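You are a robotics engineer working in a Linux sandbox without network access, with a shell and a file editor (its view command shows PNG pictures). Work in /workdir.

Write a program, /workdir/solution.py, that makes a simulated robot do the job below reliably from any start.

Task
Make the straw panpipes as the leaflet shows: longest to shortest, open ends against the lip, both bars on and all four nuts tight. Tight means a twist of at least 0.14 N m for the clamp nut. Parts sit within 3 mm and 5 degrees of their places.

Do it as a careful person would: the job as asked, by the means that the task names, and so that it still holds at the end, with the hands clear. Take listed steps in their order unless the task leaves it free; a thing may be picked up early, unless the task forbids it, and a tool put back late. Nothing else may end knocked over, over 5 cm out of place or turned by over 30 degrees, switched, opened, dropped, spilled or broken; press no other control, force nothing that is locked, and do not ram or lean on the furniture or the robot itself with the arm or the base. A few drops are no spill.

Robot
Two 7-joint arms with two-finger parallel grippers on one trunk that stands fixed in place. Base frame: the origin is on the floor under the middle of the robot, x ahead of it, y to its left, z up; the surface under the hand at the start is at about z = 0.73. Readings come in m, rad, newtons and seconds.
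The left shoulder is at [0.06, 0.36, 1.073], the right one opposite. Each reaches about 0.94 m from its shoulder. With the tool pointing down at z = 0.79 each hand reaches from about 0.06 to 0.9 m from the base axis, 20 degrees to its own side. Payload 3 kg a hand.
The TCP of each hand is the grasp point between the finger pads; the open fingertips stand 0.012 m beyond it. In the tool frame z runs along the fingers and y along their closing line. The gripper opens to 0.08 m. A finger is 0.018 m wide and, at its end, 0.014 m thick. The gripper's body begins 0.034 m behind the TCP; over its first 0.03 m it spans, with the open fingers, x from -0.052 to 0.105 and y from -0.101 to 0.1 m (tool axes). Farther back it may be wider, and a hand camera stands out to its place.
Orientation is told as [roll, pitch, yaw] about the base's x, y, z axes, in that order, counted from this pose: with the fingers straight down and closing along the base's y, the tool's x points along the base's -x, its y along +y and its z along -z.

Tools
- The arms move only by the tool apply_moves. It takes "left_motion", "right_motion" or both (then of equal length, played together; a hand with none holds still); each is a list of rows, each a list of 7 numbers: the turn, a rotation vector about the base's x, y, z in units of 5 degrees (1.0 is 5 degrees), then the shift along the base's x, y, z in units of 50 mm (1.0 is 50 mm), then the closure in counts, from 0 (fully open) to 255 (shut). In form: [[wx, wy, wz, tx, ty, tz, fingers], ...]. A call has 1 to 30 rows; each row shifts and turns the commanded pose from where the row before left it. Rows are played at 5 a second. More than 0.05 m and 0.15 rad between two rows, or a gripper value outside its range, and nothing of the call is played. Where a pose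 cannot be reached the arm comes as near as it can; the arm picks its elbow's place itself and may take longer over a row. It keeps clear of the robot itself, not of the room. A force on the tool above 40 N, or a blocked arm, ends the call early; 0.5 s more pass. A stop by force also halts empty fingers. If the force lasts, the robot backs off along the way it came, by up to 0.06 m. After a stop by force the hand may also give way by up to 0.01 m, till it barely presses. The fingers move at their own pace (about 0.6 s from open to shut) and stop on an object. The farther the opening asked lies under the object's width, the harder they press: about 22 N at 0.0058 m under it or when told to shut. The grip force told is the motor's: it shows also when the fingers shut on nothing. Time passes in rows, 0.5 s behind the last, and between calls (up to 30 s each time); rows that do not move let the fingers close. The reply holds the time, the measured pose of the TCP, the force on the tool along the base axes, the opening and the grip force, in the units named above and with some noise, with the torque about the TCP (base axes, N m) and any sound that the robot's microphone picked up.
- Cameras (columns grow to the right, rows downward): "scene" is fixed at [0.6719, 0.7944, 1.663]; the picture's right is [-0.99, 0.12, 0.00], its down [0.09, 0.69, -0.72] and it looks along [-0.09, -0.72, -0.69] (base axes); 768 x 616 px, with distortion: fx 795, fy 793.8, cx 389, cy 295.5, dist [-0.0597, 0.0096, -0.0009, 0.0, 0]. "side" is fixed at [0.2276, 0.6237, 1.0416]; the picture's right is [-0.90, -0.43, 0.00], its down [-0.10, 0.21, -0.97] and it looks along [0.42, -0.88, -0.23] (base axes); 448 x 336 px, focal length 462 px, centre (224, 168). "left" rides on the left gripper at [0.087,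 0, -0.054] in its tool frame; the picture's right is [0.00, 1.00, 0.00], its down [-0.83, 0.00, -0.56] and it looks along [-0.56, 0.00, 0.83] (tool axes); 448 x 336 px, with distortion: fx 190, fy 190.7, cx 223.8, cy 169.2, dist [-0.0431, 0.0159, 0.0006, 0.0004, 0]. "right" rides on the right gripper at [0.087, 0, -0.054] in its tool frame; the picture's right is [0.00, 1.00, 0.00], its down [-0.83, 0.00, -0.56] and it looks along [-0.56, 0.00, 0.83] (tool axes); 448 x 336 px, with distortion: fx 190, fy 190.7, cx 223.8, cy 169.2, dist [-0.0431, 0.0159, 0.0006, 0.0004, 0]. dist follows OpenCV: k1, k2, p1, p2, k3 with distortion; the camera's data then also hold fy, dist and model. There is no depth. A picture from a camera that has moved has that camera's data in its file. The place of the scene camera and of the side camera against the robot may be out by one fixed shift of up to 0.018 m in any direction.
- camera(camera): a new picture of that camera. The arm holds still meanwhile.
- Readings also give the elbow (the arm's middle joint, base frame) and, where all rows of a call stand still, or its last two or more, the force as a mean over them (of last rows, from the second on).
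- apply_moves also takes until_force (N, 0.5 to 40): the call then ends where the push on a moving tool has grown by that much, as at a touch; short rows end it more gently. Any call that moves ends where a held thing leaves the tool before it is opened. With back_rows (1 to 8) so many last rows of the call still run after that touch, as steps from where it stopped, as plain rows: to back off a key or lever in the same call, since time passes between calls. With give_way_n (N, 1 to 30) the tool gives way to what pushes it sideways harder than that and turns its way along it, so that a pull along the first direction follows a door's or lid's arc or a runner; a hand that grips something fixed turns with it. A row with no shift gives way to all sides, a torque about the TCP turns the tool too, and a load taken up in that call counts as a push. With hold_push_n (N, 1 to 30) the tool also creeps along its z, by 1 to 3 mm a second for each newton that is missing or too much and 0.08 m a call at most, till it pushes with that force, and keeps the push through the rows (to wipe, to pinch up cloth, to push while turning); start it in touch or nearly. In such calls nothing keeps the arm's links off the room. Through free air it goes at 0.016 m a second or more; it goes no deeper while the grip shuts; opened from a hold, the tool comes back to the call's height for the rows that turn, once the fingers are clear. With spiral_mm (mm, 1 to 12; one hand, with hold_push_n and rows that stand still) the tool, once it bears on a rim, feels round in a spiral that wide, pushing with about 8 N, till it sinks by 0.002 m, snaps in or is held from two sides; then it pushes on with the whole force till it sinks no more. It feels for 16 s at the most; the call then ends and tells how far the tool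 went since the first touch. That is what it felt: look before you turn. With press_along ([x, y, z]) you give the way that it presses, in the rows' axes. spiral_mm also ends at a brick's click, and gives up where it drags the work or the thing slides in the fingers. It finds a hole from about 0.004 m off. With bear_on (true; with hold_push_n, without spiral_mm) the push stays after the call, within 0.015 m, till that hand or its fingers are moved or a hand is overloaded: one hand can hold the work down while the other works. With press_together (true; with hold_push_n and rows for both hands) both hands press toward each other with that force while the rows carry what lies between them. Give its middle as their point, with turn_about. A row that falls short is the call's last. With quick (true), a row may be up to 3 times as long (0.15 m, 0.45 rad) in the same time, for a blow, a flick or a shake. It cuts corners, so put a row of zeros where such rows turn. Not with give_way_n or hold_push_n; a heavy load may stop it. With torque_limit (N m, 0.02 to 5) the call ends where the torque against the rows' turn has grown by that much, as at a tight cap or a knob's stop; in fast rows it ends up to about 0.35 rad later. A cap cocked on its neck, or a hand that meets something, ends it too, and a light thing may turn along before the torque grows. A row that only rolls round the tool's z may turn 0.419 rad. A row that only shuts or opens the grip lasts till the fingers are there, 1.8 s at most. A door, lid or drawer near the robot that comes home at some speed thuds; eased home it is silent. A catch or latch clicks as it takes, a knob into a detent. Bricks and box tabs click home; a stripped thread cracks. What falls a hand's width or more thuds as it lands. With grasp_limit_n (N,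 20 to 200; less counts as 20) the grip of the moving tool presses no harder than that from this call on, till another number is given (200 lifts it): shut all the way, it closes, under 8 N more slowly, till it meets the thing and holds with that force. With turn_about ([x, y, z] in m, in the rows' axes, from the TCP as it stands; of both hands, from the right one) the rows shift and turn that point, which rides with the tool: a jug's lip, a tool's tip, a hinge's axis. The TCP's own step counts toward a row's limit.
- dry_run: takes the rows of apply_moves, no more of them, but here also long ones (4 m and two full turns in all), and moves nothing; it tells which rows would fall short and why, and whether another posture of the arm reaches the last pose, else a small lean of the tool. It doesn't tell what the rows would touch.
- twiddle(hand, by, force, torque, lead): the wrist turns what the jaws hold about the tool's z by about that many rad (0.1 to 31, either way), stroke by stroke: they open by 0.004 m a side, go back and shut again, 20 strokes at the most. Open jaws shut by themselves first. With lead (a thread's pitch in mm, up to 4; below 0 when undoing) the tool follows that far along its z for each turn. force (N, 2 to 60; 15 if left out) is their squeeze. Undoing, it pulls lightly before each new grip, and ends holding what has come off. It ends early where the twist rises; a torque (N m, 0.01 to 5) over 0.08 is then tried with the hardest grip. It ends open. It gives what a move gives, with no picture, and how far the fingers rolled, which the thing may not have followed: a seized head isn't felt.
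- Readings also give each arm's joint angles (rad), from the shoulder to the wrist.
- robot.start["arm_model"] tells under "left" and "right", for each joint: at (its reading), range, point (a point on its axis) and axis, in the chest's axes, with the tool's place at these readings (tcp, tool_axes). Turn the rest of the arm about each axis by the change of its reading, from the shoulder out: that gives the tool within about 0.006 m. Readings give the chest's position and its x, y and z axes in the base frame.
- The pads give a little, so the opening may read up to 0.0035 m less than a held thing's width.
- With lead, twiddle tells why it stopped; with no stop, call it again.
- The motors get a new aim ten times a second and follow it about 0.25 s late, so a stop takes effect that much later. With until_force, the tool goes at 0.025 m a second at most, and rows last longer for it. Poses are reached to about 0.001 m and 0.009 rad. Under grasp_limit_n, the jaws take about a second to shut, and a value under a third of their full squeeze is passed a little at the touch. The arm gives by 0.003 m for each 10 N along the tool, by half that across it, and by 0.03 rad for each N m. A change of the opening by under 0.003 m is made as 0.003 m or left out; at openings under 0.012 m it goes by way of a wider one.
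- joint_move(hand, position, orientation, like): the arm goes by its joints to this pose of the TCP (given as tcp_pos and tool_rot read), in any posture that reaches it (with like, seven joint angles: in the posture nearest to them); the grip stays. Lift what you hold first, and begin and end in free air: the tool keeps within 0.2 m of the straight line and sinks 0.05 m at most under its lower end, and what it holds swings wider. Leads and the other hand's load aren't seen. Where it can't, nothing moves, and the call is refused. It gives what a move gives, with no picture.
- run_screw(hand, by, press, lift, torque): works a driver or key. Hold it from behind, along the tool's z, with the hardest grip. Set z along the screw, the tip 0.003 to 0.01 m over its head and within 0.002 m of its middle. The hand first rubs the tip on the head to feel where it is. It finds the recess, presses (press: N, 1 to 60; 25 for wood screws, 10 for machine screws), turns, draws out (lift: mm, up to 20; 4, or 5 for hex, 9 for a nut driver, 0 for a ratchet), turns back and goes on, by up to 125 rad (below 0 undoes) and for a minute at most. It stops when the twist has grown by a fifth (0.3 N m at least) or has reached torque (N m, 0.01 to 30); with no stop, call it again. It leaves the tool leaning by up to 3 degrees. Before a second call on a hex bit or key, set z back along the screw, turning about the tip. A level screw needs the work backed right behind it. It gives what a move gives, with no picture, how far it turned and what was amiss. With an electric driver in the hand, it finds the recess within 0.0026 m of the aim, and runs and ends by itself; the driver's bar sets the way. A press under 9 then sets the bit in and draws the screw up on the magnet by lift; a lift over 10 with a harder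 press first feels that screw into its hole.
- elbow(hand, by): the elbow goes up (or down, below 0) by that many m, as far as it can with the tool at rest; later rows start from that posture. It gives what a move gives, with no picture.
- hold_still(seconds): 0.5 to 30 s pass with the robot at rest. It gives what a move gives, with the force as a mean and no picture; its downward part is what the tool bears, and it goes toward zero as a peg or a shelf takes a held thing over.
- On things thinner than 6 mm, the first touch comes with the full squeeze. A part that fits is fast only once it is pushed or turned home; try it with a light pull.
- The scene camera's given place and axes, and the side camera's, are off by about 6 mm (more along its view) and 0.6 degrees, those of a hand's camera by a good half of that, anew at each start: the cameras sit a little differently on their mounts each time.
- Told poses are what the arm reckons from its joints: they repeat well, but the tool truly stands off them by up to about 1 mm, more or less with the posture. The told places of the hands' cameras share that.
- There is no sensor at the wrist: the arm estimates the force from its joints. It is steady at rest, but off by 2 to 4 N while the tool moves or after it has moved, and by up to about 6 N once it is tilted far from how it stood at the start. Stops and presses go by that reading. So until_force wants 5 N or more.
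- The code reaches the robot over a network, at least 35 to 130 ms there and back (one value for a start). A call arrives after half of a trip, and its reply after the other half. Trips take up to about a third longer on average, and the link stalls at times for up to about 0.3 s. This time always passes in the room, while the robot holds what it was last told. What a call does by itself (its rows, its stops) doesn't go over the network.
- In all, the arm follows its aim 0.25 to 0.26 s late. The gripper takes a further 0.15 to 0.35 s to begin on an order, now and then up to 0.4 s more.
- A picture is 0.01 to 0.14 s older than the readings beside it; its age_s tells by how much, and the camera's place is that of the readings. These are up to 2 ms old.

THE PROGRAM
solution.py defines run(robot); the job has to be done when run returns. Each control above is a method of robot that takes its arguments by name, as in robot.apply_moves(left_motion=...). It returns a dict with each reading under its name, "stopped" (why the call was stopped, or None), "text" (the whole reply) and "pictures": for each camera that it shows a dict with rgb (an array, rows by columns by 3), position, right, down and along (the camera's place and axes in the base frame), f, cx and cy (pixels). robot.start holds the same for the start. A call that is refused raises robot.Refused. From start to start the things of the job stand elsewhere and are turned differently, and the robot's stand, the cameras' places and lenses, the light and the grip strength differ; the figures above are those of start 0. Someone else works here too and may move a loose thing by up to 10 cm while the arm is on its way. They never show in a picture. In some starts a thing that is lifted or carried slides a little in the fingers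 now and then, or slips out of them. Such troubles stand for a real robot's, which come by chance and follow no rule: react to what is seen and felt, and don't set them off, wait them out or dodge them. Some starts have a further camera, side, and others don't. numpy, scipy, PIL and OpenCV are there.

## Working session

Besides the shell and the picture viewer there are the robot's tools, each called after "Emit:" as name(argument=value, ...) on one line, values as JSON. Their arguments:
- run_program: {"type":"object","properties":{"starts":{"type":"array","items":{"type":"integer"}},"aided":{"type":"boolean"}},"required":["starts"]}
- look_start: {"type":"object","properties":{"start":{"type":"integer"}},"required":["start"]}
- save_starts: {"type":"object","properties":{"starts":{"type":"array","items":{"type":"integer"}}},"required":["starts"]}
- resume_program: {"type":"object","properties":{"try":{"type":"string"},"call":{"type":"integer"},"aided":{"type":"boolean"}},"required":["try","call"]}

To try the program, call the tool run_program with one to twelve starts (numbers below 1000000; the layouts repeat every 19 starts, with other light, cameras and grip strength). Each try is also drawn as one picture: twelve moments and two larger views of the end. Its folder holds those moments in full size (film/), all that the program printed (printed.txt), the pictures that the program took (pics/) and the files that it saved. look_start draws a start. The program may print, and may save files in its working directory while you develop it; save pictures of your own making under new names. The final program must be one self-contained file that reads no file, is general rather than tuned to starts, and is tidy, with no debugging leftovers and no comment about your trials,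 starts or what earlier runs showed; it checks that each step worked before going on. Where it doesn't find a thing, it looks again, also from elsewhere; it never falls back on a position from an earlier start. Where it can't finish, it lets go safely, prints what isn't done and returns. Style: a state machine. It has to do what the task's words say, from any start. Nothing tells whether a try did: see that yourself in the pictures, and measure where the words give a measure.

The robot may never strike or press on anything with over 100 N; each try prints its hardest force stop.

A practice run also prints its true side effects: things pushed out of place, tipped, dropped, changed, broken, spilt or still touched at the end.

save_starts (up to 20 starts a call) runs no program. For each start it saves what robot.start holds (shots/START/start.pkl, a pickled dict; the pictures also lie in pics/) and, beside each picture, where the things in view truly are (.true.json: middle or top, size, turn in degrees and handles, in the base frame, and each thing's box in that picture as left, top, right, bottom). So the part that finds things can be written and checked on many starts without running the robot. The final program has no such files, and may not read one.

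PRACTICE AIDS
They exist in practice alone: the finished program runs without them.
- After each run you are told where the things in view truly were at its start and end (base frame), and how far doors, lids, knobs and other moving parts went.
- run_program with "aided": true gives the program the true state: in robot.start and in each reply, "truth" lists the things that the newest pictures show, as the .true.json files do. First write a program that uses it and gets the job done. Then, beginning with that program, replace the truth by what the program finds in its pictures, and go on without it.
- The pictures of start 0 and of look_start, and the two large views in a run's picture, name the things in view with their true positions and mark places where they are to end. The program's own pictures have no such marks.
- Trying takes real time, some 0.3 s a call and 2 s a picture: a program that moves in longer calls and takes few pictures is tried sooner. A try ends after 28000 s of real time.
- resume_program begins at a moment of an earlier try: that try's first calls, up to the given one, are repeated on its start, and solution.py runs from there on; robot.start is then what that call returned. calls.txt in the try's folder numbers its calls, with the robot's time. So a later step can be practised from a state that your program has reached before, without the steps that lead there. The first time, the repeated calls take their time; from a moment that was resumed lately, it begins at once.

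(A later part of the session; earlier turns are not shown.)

```bash
cd /workdir; cat src/a_base.py
```

```text
"""Builds the straw panpipes: eleven straws, two clamp bars and four nuts.

The job is a state machine (class Job). Its hub, `inspect`, looks at the frame and picks the first step that is
not done yet; every step goes back there, also when it went wrong. Lengths are in m, angles in rad.
Frame coordinates start at the middle of the row of letter labels; x runs along the straws, y to the longest one.
"""
from collections import Counter, namedtuple
from itertools import chain

import cv2
import numpy as np
from scipy.ndimage import gaussian_filter1d, uniform_filter1d
from scipy.optimize import least_squares
from scipy.spatial.transform import Rotation

DEG = np.pi / 180
UP = np.array([0.0, 0.0, 1.0])
TABLE_Z = 0.73

# ---------------------------------------------------------------------------------------------- the kit

# Hue (degrees), half its range and the least saturation of each colour.
COLOURS = {"red": (1, 13, 0.58), "orange": (25, 9, 0.70), "yellow": (48, 10, 0.65), "green": (138, 35, 0.38),
           "blue": (211, 25, 0.42), "purple": (275, 27, 0.32), "pink": (-22, 20, 0.25)}
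NOTES = ["red", "orange", "yellow", "green", "blue", "purple", "pink", "red", "orange", "yellow", "green"]
SLOT_Y = 0.12 - 0.024 * np.arange(11)
LABELS = np.c_[np.zeros(11), SLOT_Y, np.zeros(11)]
# The middle of the ink of the letters G, A, B, C, D, E and F sharp on their labels.
INK = np.array([[-0.12, 0.44, 0], [-0.27, 0.19, 0], [0.03, 0.56, 0], [0.08, 0.92, 0], [0.05, 0.58, 0],
                [-0.08, 0.99, 0], [0.30, 0.66, 0]]) / 1000
LETTERS = LABELS + INK[np.arange(11) % 7]
PLATE = 0.006               # the labels lie this far over the table
LIP_X = 0.0153
LEAFLET_X, LEAFLET_HALF_WIDTH, LEAFLET_LEAN = 0.213, 0.24, 30 * DEG

STRAW_LENGTHS = [0.219, 0.195, 0.174, 0.164, 0.146, 0.130, 0.116, 0.109, 0.097, 0.087, 0.082]
STRAW_RADIUS, STRAW_BORE, PLUG = 0.006, 0.0053, 0.008
STRAW_Z = 0.012             # the axis of a straw that lies in its notches

# Studs in the order in which their nuts go on; each bar names its right and its left stud.
STUDS = np.array([[0.1732, 0.1476, 0], [0.0296, 0.1476, 0], [0.0747, -0.1476, 0], [0.0296, -0.1476, 0]])
STUD_NAMES = ["rear left", "front left", "rear right", "front right"]
BARS = {"white": (3, 1), "black": (2, 0)}
BAR_WIDTH, BAR_HEIGHT, BAR_END, BAR_HOLE = 0.016, 0.010, 0.0114, 0.0035
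BAR_Z, STUD_Z = 0.028, 0.039  # the top of a seated bar, and of a stud

NUT_RADIUS, KNOB, NUT_HOLE = 0.0102, 0.010, 0.0029
NUT_STAND = 0.009           # from the middle of a nut's red knob down to the foot of its brass collar
NUT_Z = 0.043               # the middle of the knob of a nut that has just caught the thread
THREAD_PITCH = 0.001
FREE_TURN = 35.5            # from there, a nut meets the bar after six turns; so far it surely runs free
TIGHT = 0.14

# ---------------------------------------------------------------------------------------------- the robot

TOOL_DOWN = np.diag([-1.0, 1.0, -1.0])
CAMERA_PLACE = np.array([0.087, 0.0, -0.054])
CAMERA_TILT = 34.18 * DEG
CAMERA_AXES = np.array([[0, 1, 0], [-np.cos(CAMERA_TILT), 0, -np.sin(CAMERA_TILT)],
                        [-np.sin(CAMERA_TILT), 0, np.cos(CAMERA_TILT)]]).T
HAND_CORNERS = np.array([[0.03, 0.101, -0.034], [0.03, -0.101, -0.034], [-0.03, 0.101, -0.034],
                         [-0.03, -0.101, -0.034], [-0.052, 0, -0.034], [0.105, 0.02, -0.034], [0.105, -0.02, -0.034]])
WRIST_BACK, WRIST_ASIDE, ARM_LENGTH = 0.207, 0.088, 0.712
FINGERTIP, FINGER_WIDTH = 0.012, 0.018
OPEN, SHUT = 0.08, 0.0
TRAVEL_Z = TABLE_Z + 0.09


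class Hitch(Exception):
    """A step did not work out; the job looks again and has another try."""


class GiveUp(Exception):
    """The job cannot go on."""


# ---------------------------------------------------------------------------------------------- geometry

def unit(v):
    return v / np.linalg.norm(v, axis=-1, keepdims=True)


def wrap(angle):
    return (angle + np.pi) % (2 * np.pi) - np.pi


def ramp(x, width):
    """A soft step from 0 to 1 round x = 0."""
    return np.clip(0.5 + x / width, 0, 1)


def direction(yaw, rise=0.0):
    return np.array([np.cos(yaw) * np.cos(rise), np.sin(yaw) * np.cos(rise), np.sin(rise)])


def bearing(v):
    return np.arctan2(v[1], v[0])


def spin(yaw):
    return Rotation.from_euler("z", yaw).as_matrix()


def tool_axes(pitch, yaw):
    """The tool's axes. A pitch below 0 points the fingers away from the camera's side."""
    return Rotation.from_euler("yz", [pitch, yaw]).as_matrix() @ TOOL_DOWN


def tip_drop(pitch):
    """How far the lowest edge of the fingertips lies under the TCP."""
    return FINGERTIP * np.cos(pitch) + FINGER_WIDTH / 2 * abs(np.sin(pitch))


def place(pose, points):
    """Base coordinates of points given in those of a pose (x, y, z, yaw)."""
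    return np.asarray(points, float) @ spin(pose[3]).T + pose[:3]


def local(pose, points):
    return (np.asarray(points, float) - pose[:3]) @ spin(pose[3])


def grid(xs, ys, z=0.0):
    x, y = np.meshgrid(xs, ys, indexing="ij")
    return np.stack([x, y, np.full_like(x, z)], -1)


def span(half, step):
    """Evenly spaced values from -half to half, with 0 among them."""
    count = int(round(half / step))
    return np.arange(-count, count + 1) * step


def box(image, rows, columns):
    return cv2.blur(image, (int(columns) // 2 * 2 + 1, int(rows) // 2 * 2 + 1), borderType=cv2.BORDER_CONSTANT)


def shifted(image, rows, columns):
    """At each place the value that lies so many rows and columns farther on."""
    matrix = np.float32([[1, 0, -columns], [0, 1, -rows]])
    return cv2.warpAffine(image, matrix, image.shape[::-1])


def tempered(pixels):
    """Misses in pixels, with the large ones made smaller so that a few stray points do not spoil a fit."""
    return pixels * np.sqrt(2 / (1 + np.sqrt(1 + (pixels / 0.3) ** 2)))


def longest_run(flags):
    """The first index, and the length, of the longest stretch of true values."""
    changes = np.flatnonzero(np.diff(np.r_[0, flags, 0]))
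    return max(zip(changes[::2], changes[1::2] - changes[::2]), key=lambda run: run[1], default=(0, 0))


def peak(score):
    index = np.unravel_index(np.argmax(score), score.shape)
    return score[index], index


# ---------------------------------------------------------------------------------------------- pictures

class View:
    """A picture of a hand's camera, with the camera's place and what the gripper hides."""

    def __init__(self, picture, tcp, opening, correction, wood):
        self.rgb = np.asarray(picture["rgb"], np.float32)
        self.wood = wood
        self.focal = np.array([picture["f"], picture.get("fy", picture["f"])])
        self.centre = np.array([picture["cx"], picture["cy"]])
        self.lens = np.array(picture.get("dist", np.zeros(5)), float)
        told = np.array([picture["right"], picture["down"], picture["along"]]).T
        self.tool = Rotation.from_matrix(told).as_matrix() @ CAMERA_AXES.T
        self.tcp = np.array(tcp, float)
        self.correct(correction)
        self.free = self._free_of_gripper(opening)
        self.hsv = cv2.cvtColor(cv2.GaussianBlur(self.rgb, (0, 0), 0.7) / 255, cv2.COLOR_RGB2HSV)

    def correct(self, correction):
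        """Shifts and turns the camera on its mount by the six numbers of a calibration."""
        told = self.tool @ CAMERA_AXES
        self.eye = self.tcp + self.tool @ CAMERA_PLACE + told @ correction[:3]
        self.axes = told @ Rotation.from_rotvec(correction[3:]).as_matrix()

    def _free_of_gripper(self, opening):
        free = np.ones(self.rgb.shape[:2], np.float32)
        pad = [(0.0, 0.012), (0.015, 0.012), (0.0, -0.011), (0.019, -0.011)]
        knuckle = [(0.007, -0.008), (0.019, -0.004), (0.012, -0.040), (0.035, -0.040)]
        for side in (1, -1):
            for part, half in ((pad, 0.0105), (knuckle, 0.013)):
                corners = np.array([(x, side * (opening / 2 + y), z) for y, z in part for x in (half, -half)])
                outline = self.project(corners @ self.tool.T + self.tcp).round().astype(np.int32)
                cv2.fillConvexPoly(free, cv2.convexHull(outline), 0)
        free[-22:] = 0
        return cv2.erode(free, np.ones((5, 5)), borderValue=0)

    def project(self, points):
        p = (np.asarray(points, float) - self.eye) @ self.axes
        x, y = (np.clip(p[..., i] / np.maximum(p[..., 2], 1e-4), -2, 2) for i in (0, 1))
        k1, k2, p1, p2, k3 = self.lens
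        r2 = x * x + y * y
        radial = 1 + r2 * (k1 + r2 * (k2 + r2 * k3))
        bent = [x * radial + 2 * p1 * x * y + p2 * (r2 + 2 * x * x),
                y * radial + p1 * (r2 + 2 * y * y) + 2 * p2 * x * y]
        return np.stack(bent, -1) * self.focal + self.centre

    def ray(self, pixel):
        matrix = np.array([[self.focal[0], 0, self.centre[0]], [0, self.focal[1], self.centre[1]], [0, 0, 1]])
        flat = cv2.undistortPoints(np.reshape(pixel, (1, 1, 2)).astype(float), matrix, self.lens).ravel()
        return unit(self.axes @ np.r_[flat, 1])

    @staticmethod
    def at_pixels(image, pixels, smooth=cv2.INTER_LINEAR):
        table = pixels.reshape(len(pixels), -1, 2).astype(np.float32)
        return cv2.remap(image, table, None, smooth).reshape(pixels.shape[:-1] + image.shape[2:])

    def at(self, image, points):
        """The values of an image of this view at points in the room; 0 outside of it."""
        return self.at_pixels(image, self.project(points))

    def sees(self, points):
        return self.at(self.free, points) > 0.99

    def likeness(self, colour):
        """For each pixel, from 0 to 1, how well it shows a colour."""
        hue, half, least = COLOURS[colour]
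        h, s, v = cv2.split(self.hsv)
        fit = ramp(half - np.abs((h - hue + 180) % 360 - 180), 5) * ramp(v - 0.09, 0.04)
        if colour == "pink":
            fit *= ramp(0.66 - s, 0.08)
        if colour == "orange":  # the frame's wood has the same hue, but is paler or much darker
            least = self.wood + 0.1
            fit *= ramp(v - 0.2, 0.08)
        fit *= ramp(s - least, 0.08)
        return (fit * self.free).astype(np.float32)

    def edges(self, pixels, normals, reach):
        """Moves each pixel along its normal to the strongest step in colour; tells also where there is one."""
        steps = span(reach + 2, 0.25)
        lines = pixels[:, None] + steps[None, :, None] * normals[:, None]
        beside = normals[:, None, ::-1] * [1, -1]
        profile = np.mean([self.at_pixels(self.rgb, lines + k * beside, cv2.INTER_CUBIC) for k in (-1, 0, 1)], 0)
        slope = 4 * gaussian_filter1d(profile, 3, axis=1, order=1)
        grey = slope.mean(-1)
        strength = np.sqrt(((slope - grey[..., None]) ** 2).sum(-1) + 0.3 * grey ** 2)
        best = 8 + np.argmax(strength[:, 8:-8], 1)
        before, top, after = (strength[np.arange(len(best)), best + k] for k in (-1, 0, 1))
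        found = (top >= before) & (top >= after) & (top > 1.5) & (self.at_pixels(self.free, lines).min(1) > 0)
        offset = steps[best] + 0.125 * (before - after) / np.minimum(before - 2 * top + after, -1e-9)
        return pixels + np.where(found, offset, 0)[:, None] * normals, found


def fit_outline(views, outline, guess, trust, reaches=(4, 2.5, 1.5)):
    """Fits a model to the edges in some views.

    outline(values, eye) gives points on the model's edges and the edges' directions; trust is how far each value
    may be off the guess. Returns the values and the share of the visible points that lie on an edge."""
    guess, trust = np.array(guess, float), np.array(trust, float)
    values = guess
    for reach in reaches:
        matches, visible = [], 0
        for view in views:
            points, tangents = outline(values, view.eye)
            pixels = view.project(points)
            normals = unit(view.project(points + 1e-4 * tangents) - pixels)[:, ::-1] * [1, -1]
            edges, found = view.edges(pixels, normals, reach)
            matches.append((view, edges, normals, found))
            visible += view.sees(points).sum()

        def misses(scaled):
            trial = guess + scaled * trust
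            off = [((view.project(outline(trial, view.eye)[0]) - edges) * normals).sum(1)[found]
                   for view, edges, normals, found in matches]
            return np.r_[tempered(np.concatenate(off)), 0.6 * scaled]

        result = least_squares(misses, (values - guess) / trust, max_nfev=20)
        values = guess + result.x * trust
    return values, (np.abs(result.fun[:-len(guess)]) < tempered(0.8)).sum() / max(visible, 1)


def best_shift(views, outline, guess, shifts):
    """The guess, moved by that one of the shifts which puts its outline on the strongest edges."""
    score = 0.0
    for view in views:
        soft = cv2.GaussianBlur(np.log(view.rgb + 15), (0, 0), 1.0)
        slopes = [np.gradient(soft, axis=axis) * view.free[..., None] for axis in (1, 0)]
        points, tangents = outline(guess, view.eye)
        runs = unit(view.project(points + 1e-4 * tangents) - view.project(points))
        pixels = view.project(points + shifts[:, None])
        across = (view.at_pixels(slopes[0], pixels) * runs[:, 1:] - view.at_pixels(slopes[1], pixels) * runs[:, :1])
        score = score + np.sqrt(np.linalg.norm(across, axis=-1)).sum(1)
    return np.r_[guess[:3] + shifts[np.argmax(score)], guess[3:]]


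def best_strip(maps, rate, angles):
    """Turns top-down maps through some angles and rates them, rows along the strip.

    Returns the best score, its place in pixels from the maps' middle, and the angle."""
    shape = np.array(maps[0].shape)
    size = int(np.hypot(*shape)) // 2 * 2 + 1
    best = (-np.inf, None, None)
    for angle in angles:
        turn = spin(angle)[:2, :2]
        matrix = np.c_[turn, (shape - 1) / 2 - turn @ [size // 2, size // 2]][::-1][:, [1, 0, 2]]
        turned = [cv2.warpAffine(m, matrix, (size, size), flags=cv2.INTER_LINEAR | cv2.WARP_INVERSE_MAP) for m in maps]
        score, index = peak(rate(*turned))
        if score > best[0]:
            best = (score, turn @ (np.array(index) - size // 2), angle)
    return best


# ---------------------------------------------------------------------------------------------- the frame

def match_labels(view, guess, reach, turn):
    """The pose, within reach and turn of a guess, at which the labels' colours fit best; and their number."""
    step = 0.001 if reach < 0.03 else 0.002
    xs, ys = span(reach + 0.025, step), span(reach + 0.13, step)
    images = {colour: view.likeness(colour) for colour in COLOURS}
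    best = (0.0, guess)
    for yaw in guess[3] + span(turn, 2 * DEG):
        pose = np.r_[guess[:3], yaw]
        pixels = view.project(place(pose, grid(xs, ys)))
        fits = {}
        for colour, image in images.items():
            flat = view.at_pixels(image, pixels)
            fits[colour] = box(flat, 0.017 / step, 0.017 / step) - shifted(box(flat, 0.008 / step, 0.017 / step),
                                                                           -0.016 / step, 0)
        score = sum(shifted(fits[colour], 0, y / step) for colour, y in zip(NOTES, SLOT_Y))
        score[np.abs(xs) > reach] = 0
        score[:, np.abs(ys) > reach] = 0
        top, (i, j) = peak(score)
        if top > best[0]:
            best = (top, np.r_[place(pose, [xs[i], ys[j], 0]), yaw])
    return best[1], best[0]


def find_letters(view, pose):
    """The numbers of the labels whose letters can be made out near a pose, and the pixels of those letters."""
    patch = grid(span(0.0075, 0.0003), span(0.0075, 0.0003))
    square, circle = np.abs(patch).max(-1), np.linalg.norm(patch, axis=-1)
    border = (square > 0.0064) & (circle < 0.0092)
    window = np.clip((0.0075 - square) / 0.001, 0, 1) * np.clip((0.0092 - circle) / 0.001, 0, 1)
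    shading = np.dstack([np.ones_like(square), 100 * patch[..., :2]])
    numbers, pixels = [], []
    for number, letter in enumerate(LETTERS):
        middle = letter
        for _ in range(4):
            points = place(pose, middle + patch)
            if not view.sees(points).all():
                break
            colours = view.at_pixels(view.rgb, view.project(points), cv2.INTER_CUBIC)
            paper = np.median(colours[border], 0)
            light = colours @ paper / (paper @ paper + 1e-6)
            ink = 1 - light / np.maximum(shading @ np.linalg.lstsq(shading[border], light[border], rcond=None)[0], 0.1)
            darkest = np.percentile(ink, 95)
            if darkest < 0.1 or light[border].std() > 0.22:
                break
            weight = np.clip(ink - 0.2 * darkest, 0, None) * window
            middle = middle + np.tensordot(weight, patch, 2) / weight.sum()
        else:
            if np.linalg.norm(middle - letter) < 0.003:
                numbers.append(number)
                pixels.append(view.project(place(pose, middle)))
    return numbers, np.reshape(pixels, (-1, 2))


def locate_frame(view, guess, reach=0.015, loose=False):
    """The frame's pose near a guess, with the numbers and pixels of its letters; None if too few are seen.

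    The guess's yaw is taken as nearly right, unless it is called loose."""
    pose, count = match_labels(view, guess, reach, 0.0)
    if count < 1.5:
        return None
    for _ in range(2):
        numbers, pixels = find_letters(view, pose)
        if len(numbers) < 3:
            return None

        def misses(v):
            off = view.project(place(np.r_[v[:2], pose[2], v[2]], LETTERS[numbers])) - pixels
            return np.r_[off.ravel(), 0.3 * wrap(v[2] - guess[3]) / (0.1 if loose else 0.002)]

        fit = least_squares(misses, pose[[0, 1, 3]], loss="cauchy", f_scale=0.4, x_scale=1e-3)
        pose = np.r_[fit.x[:2], pose[2], fit.x[2]]
    if np.median(np.abs(fit.fun)) > 1.5:
        return None
    return pose, numbers, pixels


def calibrate(sightings, pose):
    """The camera's correction and the frame's pose that agree best with letters seen from several sides."""
    def misses(v):
        off = []
        for view, numbers, pixels in sightings:
            view.correct(v[:6])
            off.append((view.project(place(v[6:], LETTERS[numbers])) - pixels).ravel())
        known = np.r_[v[:3] / 0.004, v[3:6] / 0.006, (v[8] - TABLE_Z - PLATE) / 0.0003]
        return np.concatenate(off + [0.5 * known])

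    fit = least_squares(misses, np.r_[np.zeros(6), pose], loss="soft_l1", f_scale=0.5, x_scale=1e-3)
    return fit.x[:6], fit.x[6:], np.median(np.abs(fit.fun))


def frame_yaw(view, pose):
    """The frame's yaw, from the direction of the straight edges on it; the labels need not be in view."""
    cells = grid(np.arange(-0.012, 0.19, 0.0007), span(0.165, 0.0007), STRAW_Z + 0.004)
    points = place(pose, cells)
    near = np.linalg.norm((points - view.eye)[..., :2], axis=-1) < 0.14
    usable = view.sees(points) & near & (cells[..., 0] < 0.12 + cells[..., 1] / 3)
    usable = cv2.erode(usable.astype(np.uint8), np.ones((7, 7))) > 0
    flat = cv2.GaussianBlur(np.sqrt(view.at(view.rgb, points)), (0, 0), 1)
    rows, columns = np.nonzero(usable)
    along, across = (np.gradient(flat, axis=axis)[usable] for axis in (0, 1))
    turns = span(9 * DEG, 0.15 * DEG)
    sharpness = np.zeros(len(turns))
    for n, turn in enumerate(turns):
        for slope, lines in ((along, rows + turn * columns), (across, columns - turn * rows)):
            bins = (lines + 100.5).astype(int)
            sharpness[n] += sum((np.bincount(bins, slope[:, c]) ** 2).sum() for c in range(3))
    return pose[3] + turns[np.argmax(gaussian_filter1d(sharpness, 2))]
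```

```bash
cd /workdir; cat src/b_parts.py
```

```text
def top_down(view, z, step):
    """Points on a level plane round the place that a view looks at."""
    ahead = view.axes[:, 2]
    middle = view.eye + ahead * (z - view.eye[2]) / ahead[2]
    half = 1.15 * (view.eye[2] - z)
    return middle + grid(span(half, step), span(half, step)), middle


# ---------------------------------------------------------------------------------------------- straws
# A straw is given by five numbers: the middle of its open end, and the yaw and rise of the way to its plug.

def seat_of_straw(frame, number):
    return np.r_[place(frame, [LIP_X, SLOT_Y[number], STRAW_Z]), frame[3], 0.0]


def point_on(rod, distance):
    return rod[:3] + np.multiply.outer(distance, direction(*rod[3:]))


def spot_straw(view, number, allowed):
    """Searches a whole view for a straw, in the places that allowed(points) lets pass. Gives its rough pose."""
    step, length = 0.002, STRAW_LENGTHS[number] - PLUG
    points, middle = top_down(view, TABLE_Z + 0.016, step)
    colour = view.likeness(NOTES[number])
    flat = view.at(colour, points) * allowed(points)
    cut_off = np.maximum(flat, ~view.sees(points))

    def rate(body, beyond):
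        core, cap = box(body, length / step, 3), box(beyond, 7, 3)
        ends = sum(shifted(cap, side * (length / 2 + 0.017) / step, 0) for side in (1, -1))
        return core - 0.4 * (shifted(core, 0, 8) + shifted(core, 0, -8)) - 0.4 * ends

    score, offset, yaw = best_strip([flat, cut_off], rate, np.arange(0, 180, 2.5) * DEG)
    if score < 0.62:
        return None
    cells = grid(span(0.45 * length, 0.001), span(0.012, 0.001))
    points = place(np.r_[middle + np.r_[offset * step, 0], yaw], cells).reshape(-1, 3)
    weights = view.at(colour, points)
    centre = np.average(points, 0, weights)
    yaw = bearing(np.linalg.eigh(np.cov(points[:, :2].T, aweights=weights))[1][:, 1])
    ends = []
    for turn in (yaw, yaw + np.pi):
        beyond = length / 2 + span(0.03, 0.001)
        lines = place(np.r_[centre, turn], grid(beyond, [-0.013, -0.002, 0.002, 0.013]))
        last = np.argmax(np.cumsum((view.at(colour, lines) * allowed(lines))[:, 1:3].mean(1) - 0.5)[:-12])
        pale = uniform_filter1d(view.at(view.rgb, lines).min(-1), 3, axis=0)[last + 2:last + 11]
        plug = (pale[:, 1:3].mean(1) / (pale[:, [0, 3]].max(1) + 10)).max()
        ends.append((plug, np.r_[centre + beyond[last] * direction(turn), wrap(turn + np.pi), 0.0]))
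    return min(ends, key=lambda end: end[0])[1]


def straw_outline(length):
    distances = np.arange(0.005, length - PLUG - 0.004, 0.003)

    def outline(straw, eye):
        axis = direction(*straw[3:])
        toward = eye - straw[:3] - axis * ((eye - straw[:3]) @ axis)
        lean = STRAW_RADIUS / np.linalg.norm(toward)
        front, side = unit(toward), np.cross(axis, unit(toward))
        sides = [point_on(straw, distances) + STRAW_RADIUS * (lean * front + k * np.sqrt(1 - lean ** 2) * side)
                 for k in (1, -1)]
        return np.vstack(sides), np.tile(axis, (2 * len(distances), 1))

    return outline


def rim_outline(straw, eye):
    """The arc at which a straw's open end is seen to end and, if one can look into it, the near edge of its bore."""
    axis, toward = direction(*straw[3:]), eye - straw[:3]
    front = unit(toward - axis * (toward @ axis))
    angles = span(60 * DEG, 15 * DEG)
    radial = np.outer(np.cos(angles), front) + np.outer(np.sin(angles), np.cross(axis, front))
    radii = [-STRAW_RADIUS, STRAW_BORE] if toward @ axis < -0.1 * toward @ front else [STRAW_RADIUS]
    return straw[:3] + np.vstack([r * radial for r in radii]), np.tile(np.cross(axis, radial), (len(radii), 1))


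def with_open_end(view, straw, number, reach):
    """The straw, shifted along itself to where a view shows the rim of its open end; None if it shows none."""
    distances = np.arange(-reach - 0.012, reach + 0.03, 0.00025)
    axis, toward = direction(*straw[3:]), view.eye - straw[:3]
    front = unit(toward - axis * (toward @ axis))
    lines = (point_on(straw, distances) + STRAW_RADIUS * front)[:, None] + np.outer(span(0.003, 0.0015),
                                                                                    np.cross(axis, front))
    first, length = longest_run(uniform_filter1d(view.at(view.likeness(NOTES[number]), lines).mean(1), 7) > 0.3)
    if length < 32 or first < 8 or distances[first] > reach:
        return None
    mouth = 2 * STRAW_RADIUS * max(-(toward @ axis), 0) / (toward @ front)
    near = distances[first] + mouth / 2 + span(mouth / 2 + 0.0015, 0.00025)
    return best_shift([view], rim_outline, straw, np.outer(near, axis))


def measure_straw(views, rough, number):
    """A straw's pose from a view from beside it and, last, one from over it; None if it is not there."""
    length = STRAW_LENGTHS[number]
    colours = [view.likeness(NOTES[number]) for view in views]
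    sideways, heights = span(0.03, 0.0005), np.arange(0.004, 0.055, 0.0005) + TABLE_Z - rough[2]
    section = grid(sideways, heights)[..., [2, 0, 1]]
    stations = []
    for distance in np.linspace(0.022, min(length - 0.025, 0.13), 4):
        points = place(rough, section + np.multiply.outer(distance + span(0.006, 0.003), [1, 0, 0])[:, None, None])
        agreement = 1.0
        for view, colour in zip(views, colours):
            profile = view.at(colour, points).mean(0)
            ridge = 2 * uniform_filter1d(profile, 23, axis=0) - 1.7 * uniform_filter1d(profile, 47, axis=0)
            agreement = agreement * np.maximum(ridge + uniform_filter1d(profile, 31, axis=0), 0)
        score, index = peak(agreement)
        if score > 0.5:
            stations.append(np.r_[distance, points[2][index]])
    if len(stations) < 2:
        return None
    stations = np.array(stations)
    slope, start = np.polyfit(stations[:, 0], stations[:, 1:], 1)
    straw = with_open_end(views[-1], np.r_[start, bearing(slope), np.arcsin(unit(slope)[2])], number, 0.025)
    if straw is None:
        return None
    straw, share = fit_outline(views, straw_outline(length), straw, [0.003, 0.003, 0.003, 0.04, 0.08])
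    return with_open_end(views[-1], straw, number, 0.008) if share > 0.5 else None


def measure_held_straw(view, expected, number):
    """The pose of the straw in the fingers, which may have slid since it was gripped."""
    straw = with_open_end(view, expected, number, 0.025)
    if straw is None:
        return None
    straw, share = fit_outline([view], straw_outline(0.04), straw, [0.001, 0.001, 0.0005, 0.01, 0.02])
    return with_open_end(view, straw, number, 0.01) if share > 0.4 else None


def gap_to_lip(view, frame, number):
    """How far a straw that lies in its notches is from the lip; None if it does not lie in them."""
    seat, length = seat_of_straw(frame, number), STRAW_LENGTHS[number]
    axis = point_on(seat, np.arange(0.025, length - PLUG, 0.002))
    seen = view.sees(axis)
    if seen.sum() < 10 or view.at(view.likeness(NOTES[number]), axis[seen]).mean() < 0.55:
        return None
    straw, share = fit_outline([view], straw_outline(length), seat, [1e-4, 0.002, 1e-5, 0.02, 1e-4], (3, 1.5))
    ends = local(frame, point_on(straw, np.array([0.0, length])))
    if share < 0.4 or np.abs(ends[:, 1] - SLOT_Y[number]).max() > 0.0028:
        return None
    straw = with_open_end(view, straw, number, 0.02)
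    return None if straw is None else local(frame, straw[:3])[0] - LIP_X


# ---------------------------------------------------------------------------------------------- bars
# A bar is given by five numbers: the middle of the top of one hole, and the yaw and rise of the way to the other.

def hole_distance(name):
    right, left = STUDS[list(BARS[name])]
    return np.linalg.norm(left - right)


def seat_of_bar(frame, name):
    right, left = place(frame, STUDS[list(BARS[name])] + BAR_Z * UP)
    return np.r_[right, bearing(left - right), 0.0]


def bar_maps(view, points, name):
    """How bright (for the black bar: how dark) and how grey a view is at some points."""
    rgb = view.at(view.rgb, points)
    shade = np.log(rgb.min(-1) + 10) if name == "white" else -np.log(rgb.max(-1) + 10)
    grey = ramp(0.3 - np.ptp(rgb, axis=-1) / (rgb.max(-1) + 10), 0.12) * view.sees(points)
    return [shade.astype(np.float32), grey.astype(np.float32)]


def bar_ridge(shade, grey):
    """From 0 to 1, how much each place of maps with 2 mm pixels looks like the middle of a bar along the rows."""
    core, flank = box(shade, 9, 5), box(shade, 9, 1)
    left, right = (core - np.minimum(shifted(flank, 0, 6 * k), shifted(flank, 0, 9 * k)) for k in (1, -1))
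    return np.clip(np.minimum(left, right) / 0.25, 0, 1) * box(grey, 9, 5)


def spot_bar(view, name, allowed):
    """Searches a whole view for a bar. Gives its rough pose, from the hole that lies more to the right."""
    step, length = 0.002, hole_distance(name) + 2 * BAR_END
    points, middle = top_down(view, TABLE_Z + 0.023, step)
    shade, grey = bar_maps(view, points, name)

    def rate(*maps):
        ridge = bar_ridge(*maps)
        return box(ridge, length / step, 3) + 0.05 * box(ridge, length / step + 10, 7)

    score, offset, yaw = best_strip([shade, grey * allowed(points)], rate, np.arange(0, 180, 1.5) * DEG)
    if score < 0.5:
        return None
    return np.r_[middle + np.r_[offset * step, 0] - hole_distance(name) / 2 * direction(yaw), yaw, 0.0]


def bar_outline(length):
    """The outline of a bar's first hole, of the end beside it, and of its sides over some length."""
    distances = np.arange(-0.007, length, 0.004)
    angles = np.arange(12) * np.pi / 6

    def outline(bar, eye):
        along, across = direction(*bar[3:]), direction(bar[3] + np.pi / 2)
        down = np.cross(across, along) * BAR_HEIGHT
        toward = eye - bar[:3]
        radial = np.outer(np.cos(angles), along) + np.outer(np.sin(angles), across)
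        end = point_on(bar, -BAR_END) + np.outer(span(0.005, 0.00125), across)
        points = [bar[:3] + BAR_HOLE * radial, end + down * (toward @ along < -BAR_END)]
        tangents = [np.roll(radial, -3, 0), np.tile(across, (len(end), 1))]
        for side in (across, -across):
            points.append(point_on(bar, distances) + side * BAR_WIDTH / 2 + down * (toward @ side > BAR_WIDTH / 2))
            tangents.append(np.tile(along, (len(distances), 1)))
        return np.vstack(points), np.vstack(tangents)

    return outline


def measure_bar(views, rough):
    """A bar's pose from views over its first hole; None if it is not there."""
    shifts = np.stack(np.meshgrid(span(0.02, 0.001), span(0.012, 0.001), np.arange(-0.014, 0.035, 0.002)), -1)
    bar = best_shift(views, bar_outline(0.03), rough, shifts.reshape(-1, 3) @ spin(rough[3]).T)
    trust = [0.003, 0.003, 0.004, 0.05, 0.08]
    bar, _ = fit_outline(views, bar_outline(0.05), bar, trust)
    bar, share = fit_outline(views, bar_outline(0.16), bar, trust)
    return bar if share > 0.6 else None


def measure_held_bar(view, expected):
    """The pose of the bar in the fingers, which may have slid since it was gripped."""
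    shifts = grid(span(0.015, 0.0005), span(0.012, 0.001))[..., [0, 2, 1]]
    bar = best_shift([view], bar_outline(0.02), expected, shifts.reshape(-1, 3) @ spin(expected[3]).T)
    bar, share = fit_outline([view], bar_outline(0.2), bar, [0.002, 0.002, 0.003, 0.01, 0.04])
    return bar if share > 0.6 else None


def bar_is_on(view, frame, name):
    """Whether a bar lies where its studs put it, with neither end raised."""
    seat, length = seat_of_bar(frame, name), hole_distance(name)
    distances = np.arange(-0.05, length + 0.05, 0.002)
    points = place(seat, grid(distances, span(0.024, 0.002)))
    ridge = bar_ridge(*bar_maps(view, points, name))[:, 11:14].max(1)
    between = (distances > 0.02) & (distances < length - 0.02) & view.sees(points[:, 12])
    if between.sum() < 60 or ridge[between].mean() < 0.5:
        return False
    for end in (seat, np.r_[point_on(seat, length), seat[3] + np.pi, 0.0]):
        shifts = np.multiply.outer(span(0.025, 0.0005), direction(end[3]))
        if np.linalg.norm(best_shift([view], bar_outline(0.02), end, shifts)[:3] - end[:3]) > 0.004:
            return False
    return True


# ---------------------------------------------------------------------------------------------- nuts
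# A nut is given by five numbers: the middle of its knob, and the turn about x and y that takes the vertical to its axis.

def nut_axis(nut):
    return Rotation.from_rotvec([nut[3], nut[4], 0]).apply(UP)


def nut_tilt(nut):
    return np.arccos(abs(nut_axis(nut)[2]))


def spot_nuts(view, allowed):
    """The rough places of the nuts in a view."""
    step = 0.002
    points, _ = top_down(view, TABLE_Z + 0.013, step)
    red = view.at(view.likeness("red"), points)
    score = (box(red, 7, 7) - 1.2 * box(red, 21, 21) - 1.5 * box(red, 51, 51)) * allowed(points)
    score *= box(view.sees(points).astype(np.float32), 15, 15) > 0.9
    tops = (score > 0.15) & (score == cv2.dilate(score, np.ones((11, 11))))
    return list(points[tops])


def nut_outline(nut, eye):
    toward = eye - nut[:3]
    axis = nut_axis(nut)
    axis = axis if axis @ toward > 0 else -axis
    front = unit(toward - axis * (toward @ axis))
    side = np.cross(axis, front)
    angles = (np.arange(20) + 0.5) * np.pi / 10
    radial = np.outer(np.cos(angles), front) + np.outer(np.sin(angles), side)
    round_about = np.cross(axis, radial)
    faces = np.where(radial @ toward > NUT_RADIUS, -0.5, 0.5)
    points = [NUT_RADIUS * radial + KNOB * np.outer(faces, axis), NUT_RADIUS * np.array([side, -side]),
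              NUT_HOLE * radial[::2] + KNOB / 2 * axis]
    return nut[:3] + np.vstack(points), np.vstack([round_about, [axis, axis], round_about[::2]])


def measure_nut(views, rough):
    """A nut's pose from two or more views; None if there is none near the rough place."""
    heights = TABLE_Z + np.arange(0.006, 0.06, 0.0015)
    sight = (rough - views[0].eye) / (rough - views[0].eye)[2]
    points = grid(span(0.02, 0.001), span(0.02, 0.001)) + (rough + np.outer(heights - rough[2], sight))[:, None, None]
    agreement = 1.0
    for view in views:
        size = 0.006 * view.focal[0] / ((rough - view.eye) @ view.axes[:, 2])
        red = cv2.morphologyEx(view.likeness("red"), cv2.MORPH_CLOSE, np.ones((int(1.5 * size),) * 2))
        blob = cv2.GaussianBlur(red, (0, 0), size) - 0.7 * cv2.GaussianBlur(red, (0, 0), 2 * size)
        agreement = agreement * np.maximum(view.at(blob, points), 0)
    score, index = peak(agreement)
    if score ** (1 / len(views)) < 0.25:
        return None
    fits = []
    for tilt, yaw in [(0, 0)] + [(90, a) for a in range(0, 180, 30)] + [(40, a) for a in range(0, 360, 60)]:
        guess = np.r_[points[index], tilt * DEG * direction(yaw * DEG)[:2]]
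        fits.append(fit_outline(views, nut_outline, guess, [0.003, 0.003, 0.003, 0.25, 0.25]))
        if fits[-1][1] > 0.85:
            break
    nut, share = max(fits, key=lambda fit: fit[1])
    return nut if share > 0.55 else None


def measure_held_nut(view, offset, pitch):
    """How far the nut in the fingers lies off an offset in the tool's axes; None if it has slid or tipped."""
    axis = view.tool @ tool_axes(pitch, 0)[2]
    lean = np.cross(UP, axis)
    expected = np.r_[view.tcp + view.tool @ offset, lean[:2] / np.sinc(np.arccos(axis[2]) / np.pi)]
    nut, share = fit_outline([view], nut_outline, expected, [0.001, 0.001, 0.0001, 0.03, 0.03])
    shift = (nut - expected)[:3] @ view.tool * [1, 0, 1]
    return shift if share > 0.5 and np.linalg.norm(shift) < 0.002 and nut_axis(nut) @ axis > np.cos(7 * DEG) else None
```

```bash
cd /workdir; cat src/d_arm.py
```

```text
# ---------------------------------------------------------------------------------------------- an arm
# A pose of the hand is five numbers: the TCP, the pitch and the yaw. The yaw counts on past a half turn.

def raised(pose, height):
    return pose + np.r_[0, 0, height, 0, 0]


def above(pose):
    return raised(pose, max(TRAVEL_Z - pose[2], 0))


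def carried(rod, before, after):
    """Where a straw or bar is once the hand that holds it has gone from one pose to another."""
    turn = tool_axes(*after[3:]) @ tool_axes(*before[3:]).T
    axis = turn @ direction(*rod[3:])
    return np.r_[after[:3] + turn @ (rod[:3] - before[:3]), bearing(axis), np.arcsin(axis[2])]


def pose_to_bring(rod, pose, goal):
    """The pose of the hand that brings a straw or bar, held as rod at pose, to a goal."""
    turned = pose + np.r_[0, 0, 0, rod[4] - goal[4], wrap(goal[3] - rod[3])]
    return turned + np.r_[goal[:3] - carried(rod, pose, turned)[:3], 0, 0]


class Arm:
    """One arm: what it was last told, what it last read, and its camera."""

    PLAY = np.array([0.003, 0.003, 0.003, 0.0, 0.012])

    def __init__(self, robot, name):
        self.robot, self.name, self.reply = robot, name, robot.start
        self.side = 1 if name == "left" else -1
        self.shoulder = np.add(robot.start["chest position"], robot.start["arm_model"][name]["point"][0])
        self.opening, self.pose = OPEN, np.zeros(5)
        self.correction, self.wood, self.calibrated = np.zeros(6), 0.6, False
        self._aim_where_it_is()

    def read(self, key):
        return np.array(self.reply[f"{self.name}_{key}"])

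    @property
    def tcp(self):
        return self.read("tcp_pos")

    @property
    def now(self):
        """The pose as it is measured."""
        _, pitch, yaw = self.read("tool_rot")
        return np.r_[self.tcp, pitch, self.pose[4] + wrap(yaw - self.pose[4])]

    @property
    def holds_something(self):
        return self.opening == SHUT and self.read("grip_width") > 0.005

    def _aim_where_it_is(self):
        roll, pitch, yaw = self.read("tool_rot")
        self.axes = Rotation.from_euler("xyz", [roll, pitch, yaw]).as_matrix() @ TOOL_DOWN
        self.pose = np.r_[self.tcp, pitch, 0.0]
        self.pose[4] = self.middle_yaw(self.tcp) + wrap(yaw - self.middle_yaw(self.tcp))

    def _trim(self):
        """Sees to it that the next move makes up for most of what the hand has landed off its goal."""
        miss = np.clip(self.now - self.pose, -self.PLAY, self.PLAY)
        self.pose = self.pose + 0.7 * miss
        self.axes = spin(0.7 * miss[4]) @ self.axes

    def heading(self, point):
        return bearing(point[:3] - self.shoulder)

    def middle_yaw(self, point):
        """The yaw that has the last joint in the middle of its range."""
        return self.heading(point) - self.side * 45 * DEG

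    def wound(self, pose):
        """The same pose, with that count of its yaw which suits the last joint."""
        return np.r_[pose[:4], self.middle_yaw(pose) + wrap(pose[4] - self.middle_yaw(pose))]

    def reaches(self, pose):
        fingers = tool_axes(*pose[3:])[:, 2]
        flange = pose[:3] - WRIST_BACK * fingers - self.shoulder
        wrist = flange - WRIST_ASIDE * unit(flange - fingers * (flange @ fingers))
        return np.linalg.norm(wrist) < ARM_LENGTH and abs(wrap(pose[4] - self.middle_yaw(pose))) < 150 * DEG

    def within_reach(self, pose):
        """The pose, drawn toward the shoulder as far as need be."""
        pose = self.wound(pose)
        for _ in range(60):
            if self.reaches(pose):
                break
            pose[:3] -= 0.01 * direction(self.heading(pose))
        return pose

    def follow(self, waypoints, step=0.045, settle=1, **options):
        """Goes through poses on straight lines. Tells whether it got through without a stop."""
        poses, start = [], self.pose
        for goal in waypoints:
            change = goal - start
            only_rolls = not change[:4].any() and start[3] == 0
            count = max(np.linalg.norm(change[:3]) / step, np.linalg.norm(change[3:]) / (0.4 if only_rolls else 0.135))
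            poses += list(start + np.outer(np.linspace(0, 1, int(np.ceil(count)) + 1)[1:], change))
            start = goal
        poses += [start] * (settle if poses else 1)
        closure = 255 * (1 - self.opening / OPEN)
        for first in range(0, len(poses), 30):
            rows = []
            for pose in poses[first:first + 30]:
                axes = tool_axes(*pose[3:])
                turn = Rotation.from_matrix(axes @ self.axes.T).as_rotvec()
                rows.append(np.r_[turn / (5 * DEG), (pose[:3] - self.pose[:3]) / 0.05, closure].round(6).tolist())
                self.pose, self.axes = pose.copy(), axes
            try:
                self.reply = self.robot.apply_moves(**{f"{self.name}_motion": rows}, **options)
            except self.robot.Refused as refusal:
                self._aim_where_it_is()
                raise Hitch(f"a move of the {self.name} hand was refused: {refusal}") from None
            if self.reply["stopped"]:
                self._aim_where_it_is()
                return False
        return True

    def push(self, *waypoints, **options):
        """A move in touch with something: the hand need not get to the end, but must not be stopped."""
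        if not self.follow(waypoints, **options):
            raise Hitch(f"the {self.name} hand was stopped: {self.reply['stopped']}")

    def go(self, *waypoints, **options):
        """A move through free air."""
        for _ in range(3):
            self.push(*waypoints, **options)
            if np.linalg.norm(self.tcp - self.pose[:3]) < 0.004:
                return self._trim()
            self._aim_where_it_is()
            waypoints = waypoints[-1:]
        raise Hitch(f"the {self.name} hand does not get to {np.round(waypoints[-1][:3], 3)}")

    def feel(self, goal):
        """A slow move among things, which ends at a touch. Tells whether it got to the goal."""
        arrived = self.follow([goal], step=0.005, until_force=9)
        if arrived:
            self._trim()
        return arrived

    def creep(self, goal):
        if not self.feel(goal):
            raise Hitch(f"something is in the way of the {self.name} hand")

    def home_in(self, goal):
        """Creeps to a pose over and over, till the hand is there as nearly as its joints allow."""
        for _ in range(5):
            self.creep(goal)
            if (np.abs(self.now - goal)[[0, 1, 4]] < [0.0005, 0.0005, 0.002]).all():
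                break

    def rise(self):
        """Goes straight up, out of the way of all that lies on the table."""
        if self.pose[2] < TRAVEL_Z - 0.005:
            self.push(raised(self.pose, TRAVEL_Z - self.pose[2]), step=0.015, settle=0)

    def turn(self, angle):
        """Turns the hand about the vertical through its TCP."""
        self.push(self.pose + [0, 0, 0, 0, angle], settle=0)

    def grip(self, opening, **options):
        self.opening = opening
        self.push(**options)

    def twist(self, angle):
        """Turns the hand a little, and gives the torque about the vertical on it afterwards."""
        self.turn(angle)
        return self.read("torque")[2]

    def look(self):
        picture = self.robot.camera(camera=self.name)["pictures"][self.name]
        return View(picture, self.tcp, float(self.read("grip_width")), self.correction, self.wood)

    def pose_to_see(self, target, distance, pitch, yaw):
        axes = tool_axes(pitch, yaw)
        return self.wound(np.r_[target - axes @ (distance * CAMERA_AXES[:, 2] + CAMERA_PLACE), pitch, yaw])
```

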